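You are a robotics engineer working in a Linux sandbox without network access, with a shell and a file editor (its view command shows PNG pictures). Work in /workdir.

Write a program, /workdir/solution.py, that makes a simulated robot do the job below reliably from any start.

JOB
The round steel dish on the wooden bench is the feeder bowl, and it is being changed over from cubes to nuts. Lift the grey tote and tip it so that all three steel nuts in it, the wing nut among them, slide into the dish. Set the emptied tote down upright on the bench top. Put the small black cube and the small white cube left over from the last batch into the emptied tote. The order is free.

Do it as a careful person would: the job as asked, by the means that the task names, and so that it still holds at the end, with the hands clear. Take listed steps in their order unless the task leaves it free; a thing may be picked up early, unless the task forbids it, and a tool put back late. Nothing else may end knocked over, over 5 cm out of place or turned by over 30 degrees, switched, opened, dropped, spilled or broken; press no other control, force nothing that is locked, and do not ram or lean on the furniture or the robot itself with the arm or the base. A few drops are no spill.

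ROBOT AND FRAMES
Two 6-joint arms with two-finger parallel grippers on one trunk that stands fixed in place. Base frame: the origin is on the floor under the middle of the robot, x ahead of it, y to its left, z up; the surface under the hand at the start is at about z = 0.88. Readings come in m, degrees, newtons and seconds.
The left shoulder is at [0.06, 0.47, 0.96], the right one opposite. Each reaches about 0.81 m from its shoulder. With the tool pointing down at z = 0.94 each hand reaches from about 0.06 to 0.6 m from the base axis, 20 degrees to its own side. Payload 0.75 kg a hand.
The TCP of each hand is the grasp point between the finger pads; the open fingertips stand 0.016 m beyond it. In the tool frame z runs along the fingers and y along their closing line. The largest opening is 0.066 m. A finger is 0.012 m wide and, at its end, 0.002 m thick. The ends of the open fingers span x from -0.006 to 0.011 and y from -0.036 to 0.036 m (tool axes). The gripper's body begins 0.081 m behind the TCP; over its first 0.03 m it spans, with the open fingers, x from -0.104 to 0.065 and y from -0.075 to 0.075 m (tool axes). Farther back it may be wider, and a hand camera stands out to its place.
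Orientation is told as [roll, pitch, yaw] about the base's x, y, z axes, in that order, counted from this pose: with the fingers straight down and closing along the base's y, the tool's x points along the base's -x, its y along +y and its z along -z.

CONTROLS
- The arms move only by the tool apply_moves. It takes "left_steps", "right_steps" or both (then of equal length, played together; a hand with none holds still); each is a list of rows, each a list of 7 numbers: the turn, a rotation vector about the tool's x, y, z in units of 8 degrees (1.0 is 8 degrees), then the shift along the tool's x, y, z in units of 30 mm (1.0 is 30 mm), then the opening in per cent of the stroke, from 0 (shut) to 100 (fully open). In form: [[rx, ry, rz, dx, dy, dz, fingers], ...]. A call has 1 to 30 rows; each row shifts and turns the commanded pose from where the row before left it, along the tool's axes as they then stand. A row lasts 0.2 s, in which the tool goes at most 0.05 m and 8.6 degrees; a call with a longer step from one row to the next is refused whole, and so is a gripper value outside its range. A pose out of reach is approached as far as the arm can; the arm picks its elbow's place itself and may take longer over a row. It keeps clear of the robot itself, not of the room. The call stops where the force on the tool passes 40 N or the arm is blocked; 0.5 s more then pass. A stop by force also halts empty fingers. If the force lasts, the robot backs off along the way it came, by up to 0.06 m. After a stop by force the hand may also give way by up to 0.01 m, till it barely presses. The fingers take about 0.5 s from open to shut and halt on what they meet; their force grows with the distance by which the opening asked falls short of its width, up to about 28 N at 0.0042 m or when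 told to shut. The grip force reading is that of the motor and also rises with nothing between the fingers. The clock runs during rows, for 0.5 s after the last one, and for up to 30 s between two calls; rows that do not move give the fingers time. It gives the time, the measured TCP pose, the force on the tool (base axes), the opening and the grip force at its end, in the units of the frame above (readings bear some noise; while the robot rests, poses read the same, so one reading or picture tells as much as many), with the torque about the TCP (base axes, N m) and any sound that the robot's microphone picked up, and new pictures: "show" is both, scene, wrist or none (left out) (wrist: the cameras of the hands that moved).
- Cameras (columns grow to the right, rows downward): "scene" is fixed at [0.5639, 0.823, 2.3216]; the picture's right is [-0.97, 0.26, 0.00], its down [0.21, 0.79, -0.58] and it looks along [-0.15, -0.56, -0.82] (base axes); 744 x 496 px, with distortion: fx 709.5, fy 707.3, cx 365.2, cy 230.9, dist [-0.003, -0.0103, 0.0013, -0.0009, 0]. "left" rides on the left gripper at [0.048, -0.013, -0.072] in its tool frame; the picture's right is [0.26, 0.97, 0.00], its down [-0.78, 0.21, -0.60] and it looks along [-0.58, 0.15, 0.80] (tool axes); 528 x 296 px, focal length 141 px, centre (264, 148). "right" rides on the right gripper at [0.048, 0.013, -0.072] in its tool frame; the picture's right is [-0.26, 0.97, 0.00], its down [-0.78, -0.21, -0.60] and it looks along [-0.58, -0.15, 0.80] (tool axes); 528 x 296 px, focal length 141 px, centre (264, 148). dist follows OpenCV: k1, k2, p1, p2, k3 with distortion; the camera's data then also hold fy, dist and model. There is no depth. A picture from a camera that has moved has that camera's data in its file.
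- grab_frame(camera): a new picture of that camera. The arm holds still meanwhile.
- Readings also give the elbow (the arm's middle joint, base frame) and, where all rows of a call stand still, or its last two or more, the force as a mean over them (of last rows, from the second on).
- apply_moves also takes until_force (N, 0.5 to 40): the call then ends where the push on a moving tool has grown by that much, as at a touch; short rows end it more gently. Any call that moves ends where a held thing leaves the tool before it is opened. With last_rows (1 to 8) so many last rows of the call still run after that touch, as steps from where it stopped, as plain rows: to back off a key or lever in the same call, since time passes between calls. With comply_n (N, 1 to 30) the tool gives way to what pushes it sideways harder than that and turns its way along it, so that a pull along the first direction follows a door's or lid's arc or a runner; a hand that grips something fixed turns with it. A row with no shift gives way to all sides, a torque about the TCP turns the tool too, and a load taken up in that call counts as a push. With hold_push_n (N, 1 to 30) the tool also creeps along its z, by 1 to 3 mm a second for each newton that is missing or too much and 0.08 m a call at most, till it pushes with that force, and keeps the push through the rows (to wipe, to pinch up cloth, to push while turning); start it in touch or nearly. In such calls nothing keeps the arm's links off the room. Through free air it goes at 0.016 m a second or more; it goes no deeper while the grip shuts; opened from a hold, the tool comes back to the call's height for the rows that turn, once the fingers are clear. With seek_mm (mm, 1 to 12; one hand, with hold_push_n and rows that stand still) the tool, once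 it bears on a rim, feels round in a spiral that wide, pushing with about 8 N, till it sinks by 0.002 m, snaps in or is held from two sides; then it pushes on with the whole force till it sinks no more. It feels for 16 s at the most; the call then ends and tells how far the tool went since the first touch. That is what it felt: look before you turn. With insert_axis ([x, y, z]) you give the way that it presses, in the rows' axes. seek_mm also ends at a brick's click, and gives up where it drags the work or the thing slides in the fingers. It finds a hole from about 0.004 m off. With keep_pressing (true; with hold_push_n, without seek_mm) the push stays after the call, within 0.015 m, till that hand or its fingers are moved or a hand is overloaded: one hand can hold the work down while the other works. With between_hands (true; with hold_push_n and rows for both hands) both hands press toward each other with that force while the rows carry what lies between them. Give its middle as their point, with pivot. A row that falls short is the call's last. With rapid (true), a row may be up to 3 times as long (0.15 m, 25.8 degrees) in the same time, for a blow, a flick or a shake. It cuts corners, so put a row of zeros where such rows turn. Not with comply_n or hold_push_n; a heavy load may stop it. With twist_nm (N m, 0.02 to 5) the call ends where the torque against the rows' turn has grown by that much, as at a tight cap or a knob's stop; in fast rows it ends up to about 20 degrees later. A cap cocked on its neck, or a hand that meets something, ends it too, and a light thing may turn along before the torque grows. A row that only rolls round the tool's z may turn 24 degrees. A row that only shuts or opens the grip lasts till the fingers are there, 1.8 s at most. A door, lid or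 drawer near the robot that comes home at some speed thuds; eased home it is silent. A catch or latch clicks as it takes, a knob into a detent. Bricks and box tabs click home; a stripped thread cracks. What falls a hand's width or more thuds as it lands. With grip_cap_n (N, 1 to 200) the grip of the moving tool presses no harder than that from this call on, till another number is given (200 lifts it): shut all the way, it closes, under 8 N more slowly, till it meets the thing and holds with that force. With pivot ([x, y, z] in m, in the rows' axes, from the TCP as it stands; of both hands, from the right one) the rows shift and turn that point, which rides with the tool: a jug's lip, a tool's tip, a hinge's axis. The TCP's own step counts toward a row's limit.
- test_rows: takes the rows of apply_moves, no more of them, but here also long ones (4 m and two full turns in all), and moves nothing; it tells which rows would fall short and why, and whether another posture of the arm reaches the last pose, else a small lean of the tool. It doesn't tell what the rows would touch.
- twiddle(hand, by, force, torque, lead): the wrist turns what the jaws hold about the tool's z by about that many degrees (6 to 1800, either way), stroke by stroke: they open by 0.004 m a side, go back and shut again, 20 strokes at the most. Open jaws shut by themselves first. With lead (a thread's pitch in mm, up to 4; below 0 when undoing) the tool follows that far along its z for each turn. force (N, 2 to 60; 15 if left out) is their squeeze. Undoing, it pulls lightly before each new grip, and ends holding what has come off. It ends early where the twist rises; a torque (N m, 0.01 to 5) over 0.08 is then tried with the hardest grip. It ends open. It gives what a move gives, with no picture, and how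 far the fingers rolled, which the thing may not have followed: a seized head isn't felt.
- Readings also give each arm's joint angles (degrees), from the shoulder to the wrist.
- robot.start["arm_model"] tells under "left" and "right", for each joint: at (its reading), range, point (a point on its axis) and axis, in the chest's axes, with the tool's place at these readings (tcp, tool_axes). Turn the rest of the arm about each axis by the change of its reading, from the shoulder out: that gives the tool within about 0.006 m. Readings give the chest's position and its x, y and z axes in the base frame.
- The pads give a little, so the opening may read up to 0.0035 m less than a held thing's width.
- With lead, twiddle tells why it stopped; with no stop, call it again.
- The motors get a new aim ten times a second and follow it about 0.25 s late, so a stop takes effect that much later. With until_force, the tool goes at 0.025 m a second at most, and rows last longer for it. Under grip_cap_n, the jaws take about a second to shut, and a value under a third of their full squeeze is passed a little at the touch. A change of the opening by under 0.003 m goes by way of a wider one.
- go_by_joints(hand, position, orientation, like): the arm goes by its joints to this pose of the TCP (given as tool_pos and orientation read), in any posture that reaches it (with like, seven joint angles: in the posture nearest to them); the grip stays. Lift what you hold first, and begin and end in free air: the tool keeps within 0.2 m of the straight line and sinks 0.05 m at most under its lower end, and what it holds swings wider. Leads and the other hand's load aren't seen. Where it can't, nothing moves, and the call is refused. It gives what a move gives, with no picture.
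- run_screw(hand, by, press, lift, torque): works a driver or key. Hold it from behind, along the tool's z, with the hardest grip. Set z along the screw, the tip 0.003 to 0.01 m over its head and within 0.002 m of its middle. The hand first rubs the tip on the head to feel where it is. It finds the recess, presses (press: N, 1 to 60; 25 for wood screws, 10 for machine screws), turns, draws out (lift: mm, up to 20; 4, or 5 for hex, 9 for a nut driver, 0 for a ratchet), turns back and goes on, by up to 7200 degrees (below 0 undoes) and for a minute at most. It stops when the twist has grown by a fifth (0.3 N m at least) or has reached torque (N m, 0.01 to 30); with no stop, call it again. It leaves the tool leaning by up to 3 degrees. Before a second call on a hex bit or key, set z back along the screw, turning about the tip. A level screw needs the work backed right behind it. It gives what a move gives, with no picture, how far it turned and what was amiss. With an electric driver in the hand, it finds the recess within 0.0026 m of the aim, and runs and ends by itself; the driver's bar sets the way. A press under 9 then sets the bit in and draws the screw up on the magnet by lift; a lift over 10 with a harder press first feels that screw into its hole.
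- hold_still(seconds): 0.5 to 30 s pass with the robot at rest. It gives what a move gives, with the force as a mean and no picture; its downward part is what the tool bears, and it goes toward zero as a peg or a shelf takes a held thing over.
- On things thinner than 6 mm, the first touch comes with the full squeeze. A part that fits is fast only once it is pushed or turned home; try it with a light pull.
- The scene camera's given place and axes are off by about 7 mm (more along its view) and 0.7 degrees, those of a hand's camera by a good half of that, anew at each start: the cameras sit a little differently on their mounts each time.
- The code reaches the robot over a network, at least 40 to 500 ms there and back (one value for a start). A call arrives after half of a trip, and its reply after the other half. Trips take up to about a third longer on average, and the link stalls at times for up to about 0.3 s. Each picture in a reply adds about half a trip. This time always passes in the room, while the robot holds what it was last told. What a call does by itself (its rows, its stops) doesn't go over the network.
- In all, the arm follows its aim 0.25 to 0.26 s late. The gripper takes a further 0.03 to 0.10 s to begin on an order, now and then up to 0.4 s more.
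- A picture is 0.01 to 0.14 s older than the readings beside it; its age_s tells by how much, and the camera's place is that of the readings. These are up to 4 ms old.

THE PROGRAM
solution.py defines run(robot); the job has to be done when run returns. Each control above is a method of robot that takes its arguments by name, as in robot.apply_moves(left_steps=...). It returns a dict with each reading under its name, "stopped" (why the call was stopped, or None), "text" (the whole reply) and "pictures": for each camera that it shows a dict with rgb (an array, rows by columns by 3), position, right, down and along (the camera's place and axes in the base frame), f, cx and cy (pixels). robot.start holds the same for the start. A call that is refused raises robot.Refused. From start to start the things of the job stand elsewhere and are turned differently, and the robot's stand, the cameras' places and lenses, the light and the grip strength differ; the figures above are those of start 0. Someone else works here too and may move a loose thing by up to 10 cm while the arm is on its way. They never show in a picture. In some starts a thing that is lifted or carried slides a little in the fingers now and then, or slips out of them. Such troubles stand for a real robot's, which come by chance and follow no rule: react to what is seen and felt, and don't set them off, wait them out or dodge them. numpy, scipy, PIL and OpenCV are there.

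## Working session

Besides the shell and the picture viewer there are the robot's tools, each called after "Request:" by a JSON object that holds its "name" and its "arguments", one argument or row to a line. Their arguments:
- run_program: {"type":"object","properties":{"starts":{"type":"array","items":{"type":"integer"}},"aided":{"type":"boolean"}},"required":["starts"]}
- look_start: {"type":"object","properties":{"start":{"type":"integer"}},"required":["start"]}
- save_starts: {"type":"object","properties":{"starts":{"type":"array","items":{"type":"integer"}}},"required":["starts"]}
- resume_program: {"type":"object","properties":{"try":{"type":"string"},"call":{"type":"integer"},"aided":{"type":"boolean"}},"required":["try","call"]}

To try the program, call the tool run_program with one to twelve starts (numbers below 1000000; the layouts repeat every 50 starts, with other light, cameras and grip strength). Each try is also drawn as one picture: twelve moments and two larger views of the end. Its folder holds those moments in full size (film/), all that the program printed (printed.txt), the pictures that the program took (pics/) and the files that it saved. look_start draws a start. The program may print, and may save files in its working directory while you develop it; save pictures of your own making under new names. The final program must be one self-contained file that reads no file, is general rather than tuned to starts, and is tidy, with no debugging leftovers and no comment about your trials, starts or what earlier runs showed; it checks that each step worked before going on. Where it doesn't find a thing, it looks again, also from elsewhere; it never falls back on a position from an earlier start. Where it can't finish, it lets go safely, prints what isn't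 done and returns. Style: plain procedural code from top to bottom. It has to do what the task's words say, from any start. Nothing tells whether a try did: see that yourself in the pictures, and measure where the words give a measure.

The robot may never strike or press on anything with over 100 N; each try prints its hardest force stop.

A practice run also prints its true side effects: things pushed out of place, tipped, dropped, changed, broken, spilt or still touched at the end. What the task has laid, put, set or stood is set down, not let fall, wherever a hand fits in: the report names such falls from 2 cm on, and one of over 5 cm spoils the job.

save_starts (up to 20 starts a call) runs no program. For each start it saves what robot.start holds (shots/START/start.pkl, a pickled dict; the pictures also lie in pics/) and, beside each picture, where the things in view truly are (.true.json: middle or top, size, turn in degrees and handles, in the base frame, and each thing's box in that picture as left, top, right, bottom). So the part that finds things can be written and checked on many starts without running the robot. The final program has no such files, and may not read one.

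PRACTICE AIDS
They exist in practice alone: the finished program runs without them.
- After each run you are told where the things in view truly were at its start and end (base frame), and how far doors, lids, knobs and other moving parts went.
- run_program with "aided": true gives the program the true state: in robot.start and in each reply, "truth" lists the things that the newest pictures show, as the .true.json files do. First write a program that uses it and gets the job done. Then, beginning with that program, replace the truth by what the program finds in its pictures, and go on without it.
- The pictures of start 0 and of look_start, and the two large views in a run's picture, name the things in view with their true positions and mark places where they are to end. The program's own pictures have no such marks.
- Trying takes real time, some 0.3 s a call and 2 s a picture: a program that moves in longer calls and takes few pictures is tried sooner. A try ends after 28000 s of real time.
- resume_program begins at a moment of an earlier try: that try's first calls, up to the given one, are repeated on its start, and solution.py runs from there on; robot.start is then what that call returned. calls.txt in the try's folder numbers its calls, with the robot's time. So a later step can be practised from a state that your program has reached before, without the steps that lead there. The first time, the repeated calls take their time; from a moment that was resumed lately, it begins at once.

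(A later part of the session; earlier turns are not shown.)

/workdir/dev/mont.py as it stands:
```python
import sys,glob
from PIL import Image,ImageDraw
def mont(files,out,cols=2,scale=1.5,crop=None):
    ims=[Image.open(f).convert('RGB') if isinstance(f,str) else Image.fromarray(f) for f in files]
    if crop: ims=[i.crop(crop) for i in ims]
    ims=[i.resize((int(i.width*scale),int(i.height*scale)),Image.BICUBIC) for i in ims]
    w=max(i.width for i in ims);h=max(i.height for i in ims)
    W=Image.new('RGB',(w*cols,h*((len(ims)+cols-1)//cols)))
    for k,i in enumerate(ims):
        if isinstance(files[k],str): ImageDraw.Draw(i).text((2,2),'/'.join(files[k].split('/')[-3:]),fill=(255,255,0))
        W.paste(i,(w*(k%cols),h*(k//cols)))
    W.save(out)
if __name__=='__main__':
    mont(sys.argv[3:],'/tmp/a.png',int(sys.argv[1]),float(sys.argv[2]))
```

```bash
cd /workdir; ls; ls dev dev/src; wc -l dev/src/*; cat dev/build.sh; cat dev/src/a_head.py
```

```text
dev
pics
runs
shots
solution.py
start0
summ.py
dev:
build.sh
camerr.py
col.py
e1.py
e2.py
e3.py
e4.py
fric.py
kin.py
lib0.py
lib1.py
mont.py
plan.py
plan2.py
plan3.py
plan4.py
src
t1.py
t2.py
t3.py
t4.py
t5.py
t6.py
t7.py
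t8.py
vt.py

dev/src:
a_head.py
b_vision.py
c_motion.py
d_job.py
z_debug.py
   77 dev/src/a_head.py
  213 dev/src/b_vision.py
  239 dev/src/c_motion.py
  286 dev/src/d_job.py
   44 dev/src/z_debug.py
  859 total
#!/bin/sh
cd /workdir/dev/src; if [ "$1" = final ]; then cat a_head.py b_vision.py c_motion.py d_job.py; else cat a_head.py b_vision.py c_motion.py d_job.py z_debug.py; fi > /workdir/solution.py
"""Tip the nuts from the tote into the dish, set the tote down and put both cubes in it.

Things are found by fitting their outlines to the pictures. The right hand
carries the tote by its near wall and pours over one corner, while the left
hand's camera watches that corner and the dish. A pose is a pair of a place
and a frame (a rotation matrix); angles are in degrees.
"""
import cv2
import numpy as np
from scipy.spatial.transform import Rotation

X, Y, Z = np.eye(3)
DOWN = np.diag([-1.0, 1.0, -1.0])
BENCH = 0.88
WORK_AREA = np.array([0.2, -0.5]), np.array([0.72, 0.46])
CUBES = ("black cube", "white cube")

# The things, each measured from the middle of its foot.
TOTE_HALF, TOTE_HEIGHT, TOTE_FLOOR, TOTE_FLANGE = np.array([0.1, 0.15]), 0.12, 0.004, 0.013
TOTE_GRIP = np.array([-0.09, 0.0, 0.08])
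TOTE_LIP = np.array([0.087, 0.137, 0.12])
DISH_RADIUS, DISH_HEIGHT = 0.074, 0.039
CUBE_HALF = 0.0125

# The robot.
SIDE = {"left": 1, "right": -1}
UPPER_ARM, FOREARM, HAND = np.array([0.06, 0, 0.3]), 0.3, 0.2
JOINTS_LOW = np.array([-170, -60, 30, -170, 10, -170])
JOINTS_HIGH = np.array([170, 67, 168, 170, 123, 170])
FAST, EASY, SLOW = 1.0, 0.55, 0.3
TRAVEL_HEIGHT = BENCH + 0.19
GOOD_WIDTH = {"tote": (0.002, 0.0105), "black cube": (0.017, 0.037), "white cube": (0.017, 0.037)}

STATE = {}
THINGS = {}


class Setback(Exception):
    """A step did not work out and has to be made safe and begun again."""


# ---------------------------------------------------------------- geometry

def turn(vector):
    """Rotation matrix of a rotation vector."""
    return Rotation.from_rotvec(np.radians(vector)).as_matrix()


def turn_vector(frame):
    return np.degrees(Rotation.from_matrix(frame).as_rotvec())


def heading(vector):
    return np.degrees(np.arctan2(vector[1], vector[0]))


def length(vector):
    return np.linalg.norm(vector, axis=-1)


def ramp(value, zero, one):
    return np.clip((value - zero) / (one - zero), 0, 1)


def pointing(yaw, lean):
    """The frame of a hand that leans from straight down toward a compass direction."""
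    return turn(yaw * Z) @ turn(-lean * Y) @ DOWN


def tipped(direction, tilt, skew):
    """The frame of the tote tipped toward a compass direction, skewed so that one corner is lowest."""
    return turn(direction * Z) @ turn(tilt * Y) @ turn(-skew * Z)


def righting(frame):
    """The small turn that would stand a frame upright."""
    return turn(np.degrees(np.cross(frame[:, 2], Z)))
```

```bash
cd /workdir; cat dev/src/b_vision.py
```

```text
# ---------------------------------------------------------------- shapes
# A shape is a table of edge points: place, direction, the normals of the two
# faces that meet there, and the weight where both faces show. The origin of
# a thing is the middle of its foot.

def edge_point(place, first, second, crease):
    along = np.cross(first, second)
    return np.r_[place, along / length(along), first, second, crease]


def ring(half_x, half_y, radius, z, step, arc_points):
    """Places and outward normals along a level rectangle with round corners."""
    points = []
    for quarter in range(4):
        frame = turn(90 * quarter * Z)
        out, side = (half_y, half_x) if quarter % 2 else (half_x, half_y)
        count = int(round(2 * (side - radius) / step))
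        for i in range(count):
            points.append((frame @ [out, (side - radius) * ((2 * i + 1) / count - 1), z], frame @ X))
        for i in range(arc_points):
            normal = turn(90 * (i + 0.5) / arc_points * Z) @ X
            points.append((frame @ ([out - radius, side - radius, z] + radius * normal), frame @ normal))
    return points


def tote_shape():
    rows = [edge_point(p, Z, n, 0.2) for p, n in ring(0.0995, 0.1495, 0.022, 0.1175, 0.024, 2)]
    rows += [edge_point(p, n, n - 0.2 * Z, 0.7) for p, n in ring(0.0995, 0.1495, 0.022, 0.1093, 0.024, 2)]
    rows += [np.r_[p, np.cross(Z, n), Z, Z, 0.6] for p, n in ring(0.087, 0.137, 0.01, 0.1175, 0.024, 0)]
    rows += [edge_point(p, n - 0.11 * Z, -Z, 0.4) for p, n in ring(0.0893, 0.1395, 0.0145, 0.002, 0.024, 0)]
    rows += [edge_point(p, turn(-15 * Z) @ n - 0.01 / (0.11 - z) * Z, turn(15 * Z) @ n - 0.01 / (0.11 - z) * Z, 0)
             for z in (0.015, 0.04, 0.065) for p, n in ring(0.0895, 0.14, 0.0145, z, 1, 3)]
    return np.float32(rows)


def dish_shape():
    return np.float32([edge_point(p, Z, 0.01 * n - Z, 1)
                       for p, n in ring(DISH_RADIUS, DISH_RADIUS, DISH_RADIUS, DISH_HEIGHT, 1, 12)])


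def cube_shape():
    faces = [X, Y, Z, -X, -Y, -Z]
    return np.float32([edge_point(CUBE_HALF * (Z + a + b + along * np.cross(a, b)), a, b, 0.3)
                       for i, a in enumerate(faces) for b in faces[:i] if a @ b == 0
                       for along in (-0.7, -0.35, 0, 0.35, 0.7)])


SHAPE = {"tote": tote_shape(), "dish": dish_shape(), "black cube": cube_shape(), "white cube": cube_shape()}
ENOUGH_IN_SIGHT = {"tote": 0.4, "dish": 0.6, "black cube": 0.75, "white cube": 0.75}
LEAST_MERIT = {"tote": 0.38, "dish": 0.42, "black cube": 0.5, "white cube": 0.5}


# ---------------------------------------------------------------- pictures

def project(view, points):
    """Columns and rows of points given in the base frame."""
    local = (points - view["position"]) @ view["axes"]
    return local[..., :2] / np.maximum(local[..., 2:], 1e-3) * view["f"] + view["centre"]


def colour_planes(rgb):
    """Log brightness, red against blue, and green against both."""
    red, green, blue = np.log(cv2.GaussianBlur(np.float32(rgb), (0, 0), 0.7) + 6).transpose(2, 0, 1)
    return np.dstack([(red + green + blue) / 3, red - blue, green - (red + blue) / 2])


def wood_colour(rgb):
    """The bench's colour in this camera: the large patch that is warmer than the room."""
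    pixels = colour_planes(rgb).reshape(-1, 3)
    pixels = pixels[pixels[:, 0] > np.percentile(pixels[:, 0], 40)]
    warmth = pixels[:, 1] - np.percentile(pixels[:, 1], 30)
    return np.median(pixels[(warmth > 0.2) & (warmth < 0.5)], axis=0)


def past_fingers(view, place, frame, opening):
    """1 where a hand's camera sees past its own fingers."""
    sections = ((0.016, (-0.008, 0.013), (-0.002, 0.006)), (-0.035, (-0.025, 0.018), (0.001, 0.042)),
                (-0.065, (-0.04, 0.015), (0.003, 0.055)))
    mask = np.ones(view["size"], np.float32)
    for side in (-1, 1):
        corners = np.array([[x, side * (opening / 2 + y), z] for z, xs, ys in sections for x in xs for y in ys])
        cv2.fillConvexPoly(mask, cv2.convexHull(np.int32(project(view, place + corners @ frame.T))), 0)
    return mask


def edge_distances(rgb, wooden):
    """Distance to the nearest edge for each of 16 edge directions, stacked one below the other."""
    rgb = np.float32(rgb)
    level = cv2.GaussianBlur(rgb.mean(axis=2), (0, 0), 5) + 25
    planes = cv2.GaussianBlur(rgb, (0, 0), 0.9) @ np.float32([[0.33, 0.8], [0.33, 0], [0.33, -0.8]])
    slopes = (cv2.Sobel(planes, cv2.CV_32F, 1, 0) + 1j * cv2.Sobel(planes, cv2.CV_32F, 0, 1)) / 8
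    grain = cv2.erode(np.float32(wooden), np.ones((5, 5)))
    slope = np.sqrt((slopes ** 2).sum(axis=2)) / level * (1 - 0.6 * grain)
    edges = cv2.Canny(np.int16(4000 * slope.real), np.int16(4000 * slope.imag), 60, 120, L2gradient=True) > 0
    facing = np.angle(slope) / np.pi * 16
    alike = [edges & (abs((facing - k + 8) % 16 - 8) < 1.7) for k in range(16)]
    return np.vstack([np.minimum(cv2.distanceTransform(np.uint8(~mask), cv2.DIST_L2, 5), 999) for mask in alike])


def make_view(picture, wood, fingers=None):
    """Prepare a picture for fitting: where each thing's colour is, and where the edges are."""
    rgb, f, cx, cy = (picture[key] for key in ("rgb", "f", "cx", "cy"))
    if "dist" in picture:
        lens, ideal = (np.array([[f, 0, cx], [0, fy, cy], [0, 0, 1]]) for fy in (picture["fy"], f))
        rgb = cv2.undistort(rgb, lens, np.array(picture["dist"], float), None, ideal)
    view = {"position": np.array(picture["position"]), "f": float(f), "centre": (float(cx), float(cy)),
            "axes": np.column_stack([picture[key] for key in ("right", "down", "along")]),
            "size": rgb.shape[:2], "sway": 3 if fingers else 1}
    view["open"] = past_fingers(view, *fingers) if fingers else np.ones(view["size"], np.float32)
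    planes = colour_planes(rgb) - wood
    light, cool, green = planes[..., 0], planes[..., 1] / -0.33, planes[..., 2]
    wooden = (abs(cool) < 0.25) & (abs(green) < 0.05) & (light > -0.7)
    if wooden.mean() > 0.01:
        light = light - float(np.percentile(light[wooden], 65))
    plain = ramp(cool, 2.0, 1.6) * ramp(abs(green), 0.2, 0.12)
    grey = plain * ramp(cool + 0.6 * np.maximum(0, -0.3 - light), 0.2, 0.5)
    view["light"] = light
    view["tote"] = grey * ramp(light, -1.7, -1.3) * ramp(light, 0.5, 0.25)
    view["dish"] = grey * ramp(light, -1.4, -1.0)
    view["black cube"] = plain * ramp(cool, -0.5, 0) * ramp(light, -0.5, -0.85)
    view["white cube"] = grey * ramp(light, -0.55, -0.3)
    view["edges"] = edge_distances(rgb, wooden)
    return view


# ---------------------------------------------------------------- fitting

def sample(image, columns, rows):
    return cv2.remap(image, columns, rows, cv2.INTER_LINEAR)


def agreement(view, name, places, frames, blur):
    """For each pose: how well the thing's outline fits the picture, and how much of it is in sight."""
    shape = SHAPE[name]
    to_camera = np.float32(view["axes"].T @ frames)
    eye = np.float32(np.einsum("nji,nj->ni", frames, view["position"] - places))
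    x, y, z = (to_camera @ shape[:, :3].T - to_camera @ eye[..., None]).transpose(1, 0, 2)
    dx, dy, dz = (to_camera @ shape[:, 3:6].T).transpose(1, 0, 2)
    scale = view["f"] / np.maximum(z, 1e-3)
    u, v = x * scale + view["centre"][0], y * scale + view["centre"][1]
    across_u, across_v = dy * z - y * dz, x * dz - dx * z
    first, second = (np.float32(eye @ n.T > (n * shape[:, :3]).sum(axis=1)) for n in (shape[:, 6:9], shape[:, 9:12]))
    in_sight = sample(view["open"], u, v)
    weight = abs(first - second) + first * second * shape[:, 12]
    shown, outline = weight * in_sight, abs(first - second) * in_sight

    facing = np.round(np.arctan2(across_v, across_u) * (16 / np.pi)) % 16
    on_edge = 1 / (1 + (sample(view["edges"], u, v + facing * view["size"][0]) / blur) ** 2)
    edge_fit = (shown * on_edge).sum(axis=1) / (shown.sum(axis=1) + 1)

    step = (second - first) * (1 + blur) / (np.hypot(across_u, across_v) + 1e-9)
    inside = sample(view[name], u - step * across_u, v - step * across_v)
    outside = sample(view[name], u + step * across_u, v + step * across_v)
    colour_fit = (outline * inside * (1 - 0.6 * outside)).sum(axis=1) / (outline.sum(axis=1) + 1)
    return edge_fit * (0.25 + 0.75 * colour_fit), shown.sum(axis=1) / (weight.sum(axis=1) + 1e-6)


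def refine(view, name, pose, pivot, spread, tries):
    """Evolve the pose that fits best near a guess; gives the pose and its merit, from 0 to 1.

    The seven unknowns are a shift, a spin about the thing's own axis and a
    turn about the pivot; spread holds the likely size of each.
    """
    dice = np.random.default_rng(0)
    genes = dice.normal(size=(tries, 7)) * dice.uniform(0.3, 1.3, (tries, 1))
    widest = np.clip(0.6 * spread[0] * view["f"] / length(pose[0] - view["position"]), 2, 8)
    for blur in np.r_[np.geomspace(widest, 1.2, 22), [1.2] * 6]:
        change = genes * spread
        swing = turn(change[:, 4:])
        places = pivot + np.einsum("nij,nj->ni", swing, pose[0] + change[:, :3] - pivot)
        frames = swing @ pose[1] @ turn(np.outer(change[:, 3], Z))
        fit, in_sight = agreement(view, name, places, frames, float(blur))
        merit = fit * ramp(in_sight, 0, ENOUGH_IN_SIGHT[name])
        order = np.argsort(0.004 * (genes ** 2).sum(axis=1) - merit * in_sight ** 0.25)[:50]
        a, b, c = genes[dice.choice(order, (3, 250))]
        genes = np.vstack([genes[order], a + 0.6 * (b - c) + dice.normal(size=a.shape) * 0.01 * blur])
    return (places[order[0]], frames[order[0]]), merit[order[0]]


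def search(view, name, low, high, yaws):
    """The best match, and its merit, for a thing that stands upright within a patch of the bench."""
    step = {"tote": 0.018, "dish": 0.008}.get(name, 0.005)
    columns, rows = np.meshgrid(np.arange(low[0], high[0], step), np.arange(low[1], high[1], step))
    grid = np.column_stack([columns.ravel(), rows.ravel(), np.full(rows.size, BENCH)])
    blur = float(np.clip(0.5 * step * view["f"] / np.median(length(grid - view["position"])), 1.5, 7))
    scores = np.zeros((len(yaws), len(grid)))
    for i, yaw in enumerate(yaws):
        fit, in_sight = agreement(view, name, grid, np.tile(turn(yaw * Z), (len(grid), 1, 1)), blur)
        scores[i] = fit * ramp(in_sight, 0, ENOUGH_IN_SIGHT[name])
    spread = [step, step, 0.004 * view["sway"], 6 if name == "tote" else 20, view["sway"], view["sway"], 0]
    matches = []
    while len(matches) < 3 and (not matches or scores.max() > 0.1):
        i, j = np.unravel_index(scores.argmax(), scores.shape)
        scores[:, length(grid - grid[j]) < 0.03] = 0
        matches.append(refine(view, name, (grid[j], turn(yaws[i] * Z)), grid[j], spread, 600))
    return max(matches, key=lambda match: match[1])


def spot(view, name, guess=None, radius=0.05):
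    """The pose of a thing on the bench, near a guess or anywhere in the work area, or None."""
    low, high = (guess[0] - radius, guess[0] + radius) if guess else WORK_AREA
    near_yaw = heading(guess[1][:, 0]) if guess else 0
    if name == "tote":
        yaws = near_yaw + np.arange(-16, 17, 8) if guess else np.arange(-90, 90, 10)
    else:
        yaws = [0] if name == "dish" else [0, 22, 45, 67]
    (place, frame), merit = search(view, name, low, high, yaws)
    if merit < LEAST_MERIT[name] or (guess and length((place - guess[0])[:2]) > 1.2 * radius):
        return None
    period = 180 if name == "tote" else 90
    return place, frame @ turn(period * np.round((near_yaw - heading(frame[:, 0])) / period) * Z)
```

```bash
cd /workdir; cat dev/src/c_motion.py
```

```text
# ---------------------------------------------------------------- arms

def shoulder(hand):
    return np.array([0.06, 0.47 * SIDE[hand], 0.96])


def joints_for(hand, place, frame):
    """The six joint angles of a pose; out of reach, those of the stretched arm."""
    wrist = place - HAND * frame[:, 2] - shoulder(hand)
    upper, crook = length(UPPER_ARM), np.arctan2(UPPER_ARM[0], UPPER_ARM[2])
    bend = np.arccos(np.clip((wrist @ wrist - upper ** 2 - FOREARM ** 2) / (2 * upper * FOREARM), -1, 1))
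    lean = np.arctan2(length(wrist[:2]), wrist[2]) - np.arctan2(FOREARM * np.sin(bend), upper + FOREARM * np.cos(bend))
    forearm = turn(heading(wrist) * Z) @ turn(np.degrees(lean + bend) * Y)
    return np.r_[heading(wrist), np.degrees([lean - crook, bend + crook]),
                 Rotation.from_matrix(forearm.T @ frame).as_euler("ZYZ", degrees=True)]


def pose_for(hand, joints):
    upper = turn(joints[0] * Z) @ turn(joints[1] * Y)
    forearm = upper @ turn(joints[2] * Y)
    frame = forearm @ Rotation.from_euler("ZYZ", joints[3:], degrees=True).as_matrix()
    return shoulder(hand) + upper @ UPPER_ARM + FOREARM * forearm[:, 2] + HAND * frame[:, 2], frame


def slack(hand, place, frame):
    """How many degrees the joint nearest to its limit has to spare in a pose."""
    joints = joints_for(hand, place, frame)
    return min((joints - JOINTS_LOW).min(), (JOINTS_HIGH - joints).min())


def tool_pose(hand):
    reply = STATE["reply"]
    frame = Rotation.from_euler("xyz", reply[hand + "_orientation"], degrees=True).as_matrix() @ DOWN
    return np.array(reply[hand + "_tool_pos"]), frame


def grip_width(hand):
    return STATE["reply"][hand + "_grip_width"]


def play(hand, poses):
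    """Send one row for each pose and check the load; tells whether all rows were played."""
    arm, rows = STATE[hand], []
    for place, frame in poses:
        last_place, last_frame = arm["command"]
        rows.append(np.r_[turn_vector(last_frame.T @ frame) / 8, last_frame.T @ (place - last_place) / 0.03,
                          arm["opening"]].tolist())
        arm["command"] = place, frame
    STATE["reply"] = reply = STATE["robot"].apply_moves(**{hand + "_steps": rows})
    cut_short = bool(reply["stopped"]) or "out of reach" in reply["text"]
    if cut_short:
        arm["command"] = tool_pose(hand)
    if arm["firm"] and not GOOD_WIDTH[arm["load"]][0] < grip_width(hand) < GOOD_WIDTH[arm["load"]][1]:
        arm["firm"] = False
        raise Setback(f"the {arm['load']} slipped")
    return not cut_short


def glide(hand, place, frame, pace):
    """Lead the command to a pose, with all joints turning evenly and without dipping on the way."""
    arm = STATE[hand]
    start = joints_for(hand, *arm["command"])
    end = np.clip(joints_for(hand, place, frame), JOINTS_LOW - 2, JOINTS_HIGH + 2)
    probes = [pose_for(hand, joints) for joints in np.linspace(start, end, 9)]
    rows = 8 * max(max(length(b[0] - a[0]) / 0.045, length(turn_vector(a[1].T @ b[1])) / 7.8)
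                   for a, b in zip(probes, probes[1:]))
    rows = int(max(rows, abs(end - start).max() / 9) / pace) + 1
    path = []
    for share in np.arange(1, rows + 1) / rows:
        point, facing = pose_for(hand, start + share * (end - start))
        point[2] = max(point[2], (1 - share) * probes[0][0][2] + share * probes[-1][0][2])
        path.append((point, facing))
    batch = 6 if arm["firm"] and arm["load"] == "tote" else 30
    return all(play(hand, path[i:i + batch]) for i in range(0, rows, batch))


def move(hand, place, frame, pace=FAST, within=None):
    """Bring a hand to a pose. The soft joints trail, so the command leads by what they lacked before."""
    arm, place = STATE[hand], np.array(place, float)
    if slack(hand, place, frame) < 0:
        raise Setback(f"the {hand} hand can't reach {np.round(place, 2)}")
    if length(place - tool_pose(hand)[0]) > 0.06:
        arm["lead"], arm["twist"] = (0.014 if arm["load"] == "tote" else 0.004) * Z, np.zeros(3)
    halt = None
    for _ in range(5):
        arrived = glide(hand, place + arm["lead"], turn(arm["twist"]) @ frame, pace)
        here, facing = tool_pose(hand)
        if not arrived:
            if halt is not None and length(here - halt) < 0.01:
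                break
            halt, pace = here, min(pace, EASY)
            continue
        arm["lead"] = np.clip(arm["command"][0] - here, [-0.015, -0.015, -0.012], [0.015, 0.015, 0.045])
        arm["twist"] = np.clip(turn_vector(arm["command"][1] @ facing.T), -4, 4)
        if within is None or length(place - here) < within:
            return
    if length(place - here) > 0.02:
        raise Setback(f"the {hand} arm is blocked")


def set_fingers(hand, opening):
    arm = STATE[hand]
    arm["opening"] = opening
    if opening:
        arm["load"], arm["firm"] = None, False
    play(hand, [arm["command"]] * 3)


def rise(hand):
    """Take a hand straight up until it is above the things on the bench."""
    place, frame = tool_pose(hand)
    if place[2] < TRAVEL_HEIGHT - 0.02:
        place[2] = TRAVEL_HEIGHT + 0.015
        for _ in range(3):
            if glide(hand, place, frame, FAST):
                break


def travel(hand, place, frame, pace=FAST):
    """Go to a pose by a way that leads over the things on the bench."""
    rise(hand)
    if place[2] < TRAVEL_HEIGHT - 0.01:
        move(hand, [place[0], place[1], TRAVEL_HEIGHT], frame, pace)
    move(hand, place, frame, pace)


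def park(hand):
    place = np.array([0.11, 0.21 * SIDE[hand], 1.1])
    if length(tool_pose(hand)[0] - place) > 0.04:
        travel(hand, place, pointing(-78 * SIDE[hand], 0))


# ---------------------------------------------------------------- looking

def take_view(camera):
    picture = STATE["robot"].grab_frame(camera=camera)["pictures"][camera]
    fingers = (*tool_pose(camera), grip_width(camera)) if camera in SIDE else None
    return make_view(picture, STATE["wood"][camera], fingers)


def note(view, names):
    """Put on the map those of the named things that a view shows; gives the names of the rest."""
    missing = []
    for name in names:
        pose = spot(view, name)
        if pose:
            THINGS[name] = np.r_[pose[0][:2], BENCH], turn(heading(pose[1][:, 0]) * Z)
        else:
            missing.append(name)
    return missing


def align(view):
    """Correct the pose of a hand's camera so that it sees the tote where the map has it."""
    seen = spot(view, "tote", THINGS["tote"])
    if not seen:
        return view
    error = THINGS["tote"][1] @ seen[1].T
    return dict(view, position=THINGS["tote"][0] + error @ (view["position"] - seen[0]), axes=error @ view["axes"])


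def locate(names, from_close=()):
    """Find things in the scene picture; look with the hands for those not seen, or wanted from close by."""
    for hand in SIDE:
        park(hand)
    missing = note(take_view("scene"), [name for name in names if name not in from_close]) + list(from_close)
    for hand in ("left", "right") if missing == ["white cube"] else ("right", "left"):
        for x, y, z, yaw, lean in ((0.26, 0.29, 1.14, 10, 8), (0.39, 0.27, 1.14, 10, 22), (0.48, 0.2, 1.09, 35, 25)):
            if missing:
                travel(hand, [x, y * SIDE[hand], z], pointing(-yaw * SIDE[hand], lean))
                view = take_view(hand)
                missing = note(view if "tote" in missing else align(view), missing)
        park(hand)
    if missing:
        raise Setback("can't find the " + " or the ".join(missing))


def aim(hand, name, seen, place, frame):
    """The command for a hand pose that is given relative to a thing which this hand's camera has just seen."""
    here = tool_pose(hand)[0]
    error = THINGS[name][1] @ seen[1].T if name == "tote" else righting(seen[1])
    return here + error @ (seen[0] + seen[1] @ place - here), seen[1] @ frame


def close_in(hand, name, place, frame, stand_offs):
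    """Bring a hand to a pose relative to a thing in stages, looking at the thing anew before each."""
    guess = THINGS[name]
    goal = guess[0] + guess[1] @ (place + stand_offs[0]), guess[1] @ frame
    travel(hand, *goal)
    for stand_off, radius in zip([*stand_offs[1:], np.zeros(3)], (0.06, 0.025, 0.02)):
        seen = spot(take_view(hand), name, guess, radius)
        if not seen:
            raise Setback(f"the {name} is not where it was")
        goal = aim(hand, name, seen, place + stand_off, frame)
        guess = goal[0] - seen[1] @ (place + stand_off), seen[1]
        move(hand, *goal, EASY, within=0.008 if stand_off.any() else 0.003)


# ---------------------------------------------------------------- room to move

def box_points(low, high):
    spans = [np.linspace(a, b, int(abs(b - a) / 0.012) + 2) for a, b in zip(low, high)]
    return np.stack(np.meshgrid(*spans), -1).reshape(-1, 3)


def hand_points(opening):
    """Points that fill the gripper, in its own axes."""
    half = opening / 100 * 0.033
    boxes = [([-0.112, -0.023, -0.14], [-0.04, 0.023, -0.085]), ([0.03, -0.026, -0.11], [0.066, 0.026, -0.068]),
             ([-0.04, -0.055, -0.14], [0.035, 0.055, -0.08]), ([-0.035, -0.035, -0.22], [0.035, 0.035, -0.14])]
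    for side in (-1, 1):
        boxes += [([-0.008, side * half, -0.02], [0.012, side * (half + 0.008), 0.016]),
                  ([-0.02, side * half, -0.045], [0.016, side * (half + 0.024), -0.02]),
                  ([-0.035, side * half, -0.11], [0.02, side * (half + 0.043), -0.045])]
    return np.vstack([box_points(low, high) for low, high in boxes])


def clearance(points):
    """The least distance of some points from the walls of the tote and the dish, and from the work area's bounds."""
    beyond = (abs((points - THINGS["tote"][0]) @ THINGS["tote"][1])[:, :2] - TOTE_HALF).max(axis=1)
    radial = length((points - THINGS["dish"][0])[:, :2]) - DISH_RADIUS
    gaps = [(WORK_AREA[1][0] - points[:, 0]).min(), (points[:, 1] - WORK_AREA[0][1] + 0.1).min()]
    for outside, height in ((beyond, TOTE_HEIGHT), (radial, DISH_HEIGHT)):
        sideways = np.maximum(np.maximum(outside, -TOTE_FLANGE - outside), 0)
        gaps.append(np.hypot(sideways, np.maximum(points[:, 2] - BENCH - height, 0)).min())
    return min(gaps)


def ease(hand, points, place, frame, stand_off):
    """How much room a hand has at a pose and on the way in: up to 1.4, and 0 or less where there is none."""
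    before = place - stand_off * frame[:, 2]
    spare = min(slack(hand, point, frame) for point in (place, before, np.maximum(before, [-9, -9, TRAVEL_HEIGHT])))
    if spare < 5:
        return -1
    room = min(clearance(place + points @ frame.T), clearance((place + before) / 2 + points @ frame.T))
    scores = ramp(spare, 0, 30), ramp(room, 0, 0.035)
    return min(scores) * (1 + 0.4 * max(scores))
```

```bash
cd /workdir; cat dev/src/d_job.py; cat dev/src/z_debug.py; cat dev/vt.py; cat dev/t8.py
```

```text
# ---------------------------------------------------------------- the tote

TOTE_HOLD = pointing(90, 24)
DROOP = turn(-8 * Y)


def stretch(place, frame):
    """How nearly the right arm is stretched with the hand at a tote's grip: 0 at ease, 1 at the end of its reach."""
    return max(0, (72 - joints_for("right", place + frame @ TOTE_GRIP, frame @ TOTE_HOLD)[2]) / 32)


def free_place():
    """Where to stand the tote: near where it stood, clear of the other things and in easy reach."""
    home, frame = THINGS["tote"]
    best = None
    for shift in box_points([-0.08, -0.08, 0], [0.03, 0.08, 0])[::2]:
        cost = (length(shift) / 0.06) ** 2 + 3 * stretch(home + shift, frame) ** 2
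        for name, (place, _) in THINGS.items():
            if name != "tote":
                gap = (abs((place - home - shift) @ frame)[:2] - TOTE_HALF).max()
                cost += 3 * np.exp(-(gap - (DISH_RADIUS if name == "dish" else 0.025)) / 0.015)
        if best is None or cost < best[0]:
            best = cost, home + shift
    return best[1], frame


def hand_for_tote(place, frame):
    """The right hand's pose that brings the held tote to a pose."""
    return place + frame @ TOTE_GRIP + STATE["hold offset"], frame @ STATE["hold frame"]


def held_tote():
    """The pose of the held tote, going by the right hand's readings."""
    place, facing = tool_pose("right")
    frame = facing @ STATE["hold frame"].T
    return place - STATE["hold offset"] - frame @ TOTE_GRIP, frame


def see_held_tote(view):
    """Measure how the tote lies in the hand, as this camera has it; tells whether it was made out."""
    guess = held_tote()
    pivot = guess[0] + guess[1] @ TOTE_GRIP
    matches = [refine(view, "tote", guess, pivot, size * np.array([0.02, 0.02, 0.02, 0, 7, 7, 7]), tries)
               for size, tries in ((0.4, 600), (1, 6000))]
    (place, frame), merit = max(matches, key=lambda match: match[1])
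    if merit < 0.33:
        return False
    here, facing = tool_pose("right")
    STATE["hold offset"], STATE["hold frame"] = here - place - frame @ TOTE_GRIP, frame.T @ facing
    return True


def take_tote():
    """Grip the near long wall at its middle and lift; a tote too far off is first drawn nearer."""
    place, frame = THINGS["tote"]
    too_far = stretch(place, frame) > 1.2
    grip = TOTE_GRIP - too_far * 0.08 * Y
    close_in("right", "tote", grip, TOTE_HOLD, [np.array([0, -0.1, 0.13]), np.array([0, -0.04, 0.09])])
    set_fingers("right", 0)
    if not 0.002 < grip_width("right") < 0.017:
        raise Setback("the fingers missed the tote's wall")
    here, facing = tool_pose("right")
    STATE["right"]["load"], STATE["trail"] = "tote", []
    STATE["taken at"] = here, facing
    STATE["hold offset"], STATE["hold frame"] = here - place - frame @ TOTE_GRIP, DROOP @ frame.T @ facing
    if too_far:
        raise Setback("the tote has to be drawn nearer")
    nearer = -0.05 * min(stretch(place, frame), 1) * frame[:, 0]
    level = frame @ STATE["hold frame"]
    move("right", here + nearer + 0.03 * Z, level, SLOW, within=0.012)
    STATE["right"]["firm"] = True
    move("right", here + nearer + [-0.01, -0.02, 0.11], level, SLOW, within=0.02)


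def carry(place, frame, pace=EASY):
    """Move the hand that holds the tote, and remember the way back."""
    STATE["trail"].append(tool_pose("right"))
    move("right", place, frame, pace)


def pouring_pose(dish, direction, tilt, height):
    """The right hand's pose that holds the tote's lip at a height over the dish's rim, short of its middle."""
    frame = tipped(direction, tilt, 21)
    lip = dish + (DISH_HEIGHT + height) * Z - 0.022 * turn(direction * Z) @ X
    return hand_for_tote(lip - frame @ TOTE_LIP, frame)


def watch_dish(bearing):
    """Hold the left hand's camera low over the bench, looking at the dish along a compass direction."""
    frame = pointing(bearing, 73)
    places = [THINGS["dish"][0] + 0.17 * Z - distance * turn(bearing * Z) @ X for distance in (0.36, 0.4, 0.45, 0.5)]
    travel("left", max(places, key=lambda place: min(slack("left", place, frame), 22)), frame)


def see_pour(dish):
    """Look with the left hand at the held tote and the dish; gives the place of the dish, or None."""
    view = take_view("left")
    if not see_held_tote(view):
        return None
    seen = spot(view, "dish", (dish, np.eye(3)), 0.04) or spot(view, "dish", (dish, np.eye(3)), 0.13)
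    return seen and seen[0] + DISH_HEIGHT * (seen[1][:, 2] - Z)


def tip_tote(steepest):
    """Swing the tote round, gather the nuts in one corner and let them slide over it into the dish."""
    for place, attitude, pace in (((0.35, -0.12, 1.14), (-40, 0, 0), EASY), ((0.41, -0.15, 1.17), (-90, 22, 10), EASY),
                                  ((0.44, -0.16, 1.22), (-98, 58, 22), SLOW), ((0.45, -0.16, 1.23), (-98, 70, 42), SLOW)):
        carry(place, tipped(*attitude) @ STATE["hold frame"], pace)
    dish = THINGS["dish"][0]
    direction = heading(dish - shoulder("right")) - 134
    move("right", *pouring_pose(dish + [-0.03, 0.02, 0], direction, 80, 0.11), EASY, within=0.02)
    STATE["trail"].append(tool_pose("right"))
    for bearing in (-82, -97, -72):
        watch_dish(bearing)
        seen = see_pour(dish)
        if seen is not None:
            break
    else:
        raise Setback("can't see the tote over the dish")

    stages = [(82, 0.075), (93, 0.042), (101, 0.03)] + [(tilt, 0.02) for tilt in np.linspace(108, steepest, 5)]
    stage, dish = 0, seen
    for _ in range(3 * len(stages)):
        tilt, height = stages[stage]
        direction = heading(dish - shoulder("right")) - 134
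        move("right", *pouring_pose(dish, direction, tilt, height), SLOW if tilt < 100 else SLOW / 2, within=0.007)
        if stage == len(stages) - 1:
            STATE["robot"].hold_still(seconds=1)
            move("right", *pouring_pose(dish, direction, 115, 0.06), EASY)
            return
        seen = see_pour(dish)
        if seen is not None and (tilt < 100 or length(seen - dish) > 0.02):
            dish = seen
        miss = length(pouring_pose(dish, direction, tilt, height)[0] - tool_pose("right")[0])
        if miss < 0.015:
            stage += 1
        elif miss > 0.04:
            stage = 0
    raise Setback("the tote won't stay over the dish")


def set_tote_down():
    """Bring the tote back the way it came, stand it on a free place and let go."""
    park("left")
    firm = STATE["right"]["firm"]
    while len(STATE["trail"]) > 1:
        place, frame = STATE["trail"][-1]
        move("right", place + (0 if firm else 0.03) * Z, frame, EASY)
        STATE["trail"].pop()
        if len(STATE["trail"]) == 3:
            note(take_view("scene"), CUBES)
    home, frame = THINGS["tote"]
    stand = free_place()[0]
    place, facing = STATE["taken at"][0] + stand - home, STATE["taken at"][1]
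    if firm:
        STATE["hold offset"], STATE["hold frame"] = place - stand - frame @ TOTE_GRIP, DROOP @ frame.T @ facing
        move("right", *hand_for_tote(stand + 0.09 * Z, frame), EASY)
        if see_held_tote(take_view("scene")):
            level, facing = hand_for_tote(stand, frame)
            move("right", [*level[:2], place[2] + 0.035], facing, SLOW, within=0.008)
            place[:2] = level[:2]
    elif tool_pose("right")[0][2] > place[2] + 0.1:
        move("right", place + [0.04, -0.01, 0.16], facing, EASY)
        move("right", place + [0.04, 0, 0.125], facing, SLOW)
        move("right", place + 0.09 * Z, facing, SLOW)
    move("right", place - 0.002 * Z, facing, SLOW, within=0.008)
    THINGS["tote"] = stand, frame
    set_fingers("right", 100)
    move("right", place + frame @ [0, -0.06, 0.11], facing)


def empty_tote(attempt):
    locate(("tote", "dish"))
    note(take_view("scene"), CUBES)
    take_tote()
    tip_tote(133)
    set_tote_down()
    place, frame = THINGS["tote"]
    travel("right", place + frame @ [0, -0.07, 0.22], frame @ pointing(75, 14))
    take_view("right")
    dish = THINGS["dish"][0]
    facing = pointing(heading(dish - shoulder("right")), 8)
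    travel("right", dish + [0, 0, 0.01] - facing @ [0, 0, 0.15], facing)
    take_view("right")


# ---------------------------------------------------------------- the cubes

CUBE_GRIP = np.array([0, 0, 0.021])
CUBE_OPENING, RELEASE_OPENING = 80, 58


def plan_pick(name):
    """The hand, and its frame relative to the cube, that has the most room to take a cube."""
    place, frame = THINGS[name]
    points = hand_points(CUBE_OPENING)
    options = [(ease(hand, points, place + CUBE_GRIP, frame @ pointing(yaw, lean), 0.13) - 0.002 * abs(lean - 18), hand, yaw, lean)
               for hand in SIDE for yaw in (0, 90, 180, 270) for lean in (0, 10, 20, 30, 40)]
    score, hand, yaw, lean = max(options)
    if score < -0.5:
        raise Setback(f"the {name} is out of reach")
    return hand, pointing(yaw, lean)


def plan_put(hand, name):
    """The place on the tote's floor, and the hand's frame, both relative to the tote, with the most room."""
    tote, frame = THINGS["tote"]
    points = hand_points(RELEASE_OPENING)
    others = [THINGS[other][0] for other in CUBES if other != name and other in THINGS]
    options = []
    for x in (-0.03, 0, 0.03):
        for y in (-0.07, -0.035, 0, 0.035, 0.07):
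            place = tote + frame @ [x, y, 0]
            if all(length(place - other) > 0.055 for other in others):
                options += [(ease(hand, points, place + CUBE_GRIP, frame @ pointing(yaw, lean), 0.19), x, y, yaw, lean)
                            for yaw in range(0, 360, 45) for lean in (10, 20, 30)]
    score, x, y, yaw, lean = max(options)
    if score <= 0:
        raise Setback(f"the {hand} hand can't reach into the tote")
    return np.array([x, y, TOTE_FLOOR]) + CUBE_GRIP, pointing(yaw, lean)


def stow_cube(attempt, name):
    locate(("tote", "dish", name), from_close=[name] * (attempt % 2))
    hand, frame = plan_pick(name)
    STATE[hand]["opening"] = CUBE_OPENING
    close_in(hand, name, CUBE_GRIP, frame, [-0.13 * frame[:, 2], -0.045 * frame[:, 2]])
    set_fingers(hand, 0)
    if not GOOD_WIDTH[name][0] < grip_width(hand) < GOOD_WIDTH[name][1]:
        raise Setback(f"the fingers missed the {name}")
    STATE["taken at"] = here, facing = tool_pose(hand)
    STATE[hand]["load"], STATE[hand]["firm"] = name, True
    move(hand, here - 0.05 * facing[:, 2] + 0.03 * Z, facing, EASY)
    place, frame = plan_put(hand, name)
    close_in(hand, "tote", place, frame, [-0.19 * frame[:, 2]])
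    here, facing = tool_pose(hand)
    set_fingers(hand, RELEASE_OPENING)
    move(hand, here - 0.17 * facing[:, 2] + 0.02 * Z, facing, EASY)
    THINGS[name] = THINGS["tote"][0] + THINGS["tote"][1] @ (place * [1, 1, 0]), np.eye(3)
    set_fingers(hand, 100)
    take_view(hand)


# ---------------------------------------------------------------- the job

def let_go():
    """Set down whatever the hands hold, open them and take them clear of the bench."""
    for hand in SIDE:
        load = STATE[hand]["load"]
        if load == "tote" and grip_width(hand) > GOOD_WIDTH[load][0]:
            set_tote_down()
        elif load and STATE[hand]["firm"]:
            travel(hand, *STATE["taken at"], EASY)
        if STATE[hand]["opening"] == 0:
            set_fingers(hand, RELEASE_OPENING)
        rise(hand)
        STATE[hand]["opening"] = 100
        park(hand)


def persist(step, *names):
    """Try a step until it has worked, making things safe after each setback; tells whether it did."""
    for attempt in range(5):
        try:
            let_go()
            step(attempt, *names)
            return True
        except Setback as setback:
            print(f"Setback: {setback}.")
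    return False


def run(robot):
    THINGS.clear()
    STATE.clear()
    STATE.update(robot=robot, reply=robot.start)
    STATE["wood"] = {camera: wood_colour(picture["rgb"]) for camera, picture in robot.start["pictures"].items()}
    for hand in SIDE:
        STATE[hand] = {"command": tool_pose(hand), "opening": 100, "lead": np.zeros(3), "twist": np.zeros(3),
                       "load": None, "firm": False}
    if persist(empty_tote):
        for name in CUBES:
            persist(stow_cube, name)
    let_go()


import pickle as _pk, time as _time, traceback as _tb, sys as _sys
np.set_printoptions(precision=3,suppress=True,linewidth=250)
_OUT=[];_LOG=[]
def _say(*a): _OUT.append(' '.join(str(x) for x in a))
def _who():
    return '/'.join(f.name for f in _tb.extract_stack() if f.name in('locate','take_tote','tip_tote','set_tote_down','stow_cube','close_in','let_go','park','see_pour','watch_dish','check_nuts','pick_cube','put_cube','look_into'))
def _wrap(name,after):
    f=globals()[name]
    def g(*a,**k):
        try: r=f(*a,**k)
        except Setback as e:
            _say('!!SETBACK in',name,e);raise
        after(r,*a,**k);return r
    globals()[name]=g
def _amove(r,h,p,R,*a,**k):
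    q=STATE['reply'];_say(f"{q['t']:.1f}",_who(),h[0],np.array(q[h+'_tool_pos']),'err',np.int32((tool_pose(h)[0]-p)*1000),'lead',np.int32(STATE[h]['lead']*1000),'F',int(length(q[h+'_ft_force'])),'w',q[h+'_grip_width'],'q',np.int32(np.delete(q[h+'_joint angles'],2)))
class _Proxy:
    def __init__(s,r): s.r=r;s.start=r.start;s.Refused=r.Refused
    def __getattr__(s,n):
        def f(**k):
            r=getattr(s.r,n)(**k)
            for l in r['text'].split('\n'):
                if any(w in l for w in('stopped','out of reach','leant','heard','left the')): _say('!!',r.get('t'),_who(),l[:150])
            d={x:y for x,y in r.items() if x not in('text','arm_model')}
            if n=='grab_frame': d={**{x:y for x,y in STATE['reply'].items() if x!='text'},**d}
            _LOG.append((_who(),d));return r
        return f
_wrap('move',_amove)
_wrap('search',lambda r,v,n,*a:_say('    search',n,'scene' if v['sway']==1 else 'wrist',f'{r[1]:.2f}',r[0][0],np.int32(turn_vector(r[0][1]))))
_M=[0]
_wrap('refine',lambda r,*a:_M.append(r[1]))
_wrap('see_held_tote',lambda r,v:_say('    held',r,np.array(_M[-2:]),np.int32(STATE['hold offset']*1000),np.int32(turn_vector(TOTE_HOLD@STATE['hold frame'].T))))
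_wrap('plan_pick',lambda r,*a:_say('    pick',r[0],r[1][:,2]))
_wrap('plan_put',lambda r,*a:_say('    put',r[0],r[1][:,2]))
_wrap('free_place',lambda r,*a:_say('    free',r[0]-THINGS['tote'][0]))
_run=run
def run(robot):
    _LOG.append(('start',robot.start))
    try: _run(_Proxy(robot))
    except Exception: _say('!!CRASH',_tb.format_exc());raise
    finally:
        _pk.dump(_LOG,open('log.pkl','wb'));open('out.txt','w').write('\n'.join(_OUT)+'\n')
import pickle,json,glob,time,sys,os
D=os.path.dirname(os.path.abspath(__file__))
exec(''.join(open(D+'/src/'+f+'.py').read() for f in('a_head','b_vision','c_motion','d_job')))
_mk=make_view
def make_view(p,*a):
    v=_mk(p,*a);v['rgb']=p['rgb'];return v
from mont import mont
np.set_printoptions(precision=3,suppress=True,linewidth=220)
def draw(view,items,scale=2,base=None):
    im=cv2.resize(view['rgb'] if base is None else base,None,fx=scale,fy=scale,interpolation=cv2.INTER_CUBIC)
    for name,m in items:
        s=SHAPE[name];eye=m['frame'].T@(view['position']-m['place'])
        a=((eye-s[:,:3])*s[:,6:9]).sum(1)>0;b=((eye-s[:,:3])*s[:,9:12]).sum(1)>0
        uv=(project(view,m['place']+s[:,:3]@m['frame'].T)+.5)*scale-.5
        for p,i,j,w in zip(uv,a,b,s[:,12]):
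            if (i!=j or (i and w>0)) and abs(p).max()<1e4: cv2.circle(im,tuple(int(round(x*8)) for x in p),10,(255,0,0) if i!=j else (0,255,0),-1,cv2.LINE_AA,3)
    return im
def shot(s):
    r=pickle.load(open(f'{D}/../shots/{s}/start.pkl','rb'))
    T=[t for c in('scene','left','right') for t in json.load(open(f'{D}/../shots/{s}/pics/000_{c}.true.json'))['things']]
    return r,truths(T)
def truths(T):
    o={}
    for t in T:
        n={'grey tote':'tote','steel parts dish':'dish'}.get(t['name'])
        if t['name']=='cube' and t['centre'][1]<.55: n='white cube' if t['centre'][1]>0 else 'black cube'
        if n: o[n]=t
    return o
def pose(r,h): return np.array(r[h+'_tool_pos']),Rotation.from_euler('xyz',r[h+'_orientation'],degrees=True).as_matrix()@DOWN
def mv(r,c,r0): return make_view(r['pictures'][c],wood_colour(r0['pictures'][c]['rgb']),None if c=='scene' else (*pose(r,c),r[c+'_grip_width']))
def log(d): return pickle.load(open(f'{D}/../runs/{d}/log.pkl','rb'))
from scipy.optimize import least_squares
def true_tote(t,R0):
    def f(v):
        R=turn(v)@R0;a=-R[:,1];n=np.hypot(a[0],a[1])
        return np.r_[((np.degrees(np.arctan2(a[1],a[0]))-t['yaw']+180)%360-180)*n,np.degrees(np.arccos(np.clip(R[2,2],-1,1)))-t['tilt'],(np.abs(R[2])@[.2,.3,.12]-np.diff(t['foot_top_z'])[0])*700,v*.03]
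    R=turn(least_squares(f,np.full(3,.1)).x)@R0
    return np.array(t['centre'])-.06*R[:,2],R
from vt import *
for s in range(50):
    r,T=shot(s)
    if len(T)<4: continue
    THINGS.clear()
    for n,t in T.items(): THINGS[n]=np.r_[t['centre'][:2],BENCH],turn((0 if n=='tote' else t['yaw'])*Z)
    t0=time.time();st=stretch(*THINGS['tote']);f=free_place();o=f"{s} {THINGS['tote'][0][:2]} st {st:.1f} sh {np.int32((f[0]-THINGS['tote'][0])[:2]*1000)}";THINGS['tote']=f
    for n in CUBES:
        h,F=plan_pick(n);p=THINGS[n][0]+CUBE_GRIP;R=THINGS[n][1]@F
        o+=f" | {h[0]} y{heading(-R[:,0]):.0f} l{np.degrees(np.arccos(-R[2,2])):.0f} c{clearance(p+hand_points(80)@R.T)*1000:.0f} e{ease(h,hand_points(80),p,R,.13):.1f}"
        q,F=plan_put(h,n);p=THINGS['tote'][0]+q
        o+=f" put {np.int32(q[:2]*1000)} y{heading(-F[:,0]):.0f} l{np.degrees(np.arccos(-F[2,2])):.0f} c{clearance(p+hand_points(58)@F.T)*1000:.0f} q3 {joints_for(h,p,F)[2]:.0f}"
        THINGS[n]=p*[1,1,0]+BENCH*Z,np.eye(3)
    if s%2==0: print(o,f'{time.time()-t0:.1f}s')
```

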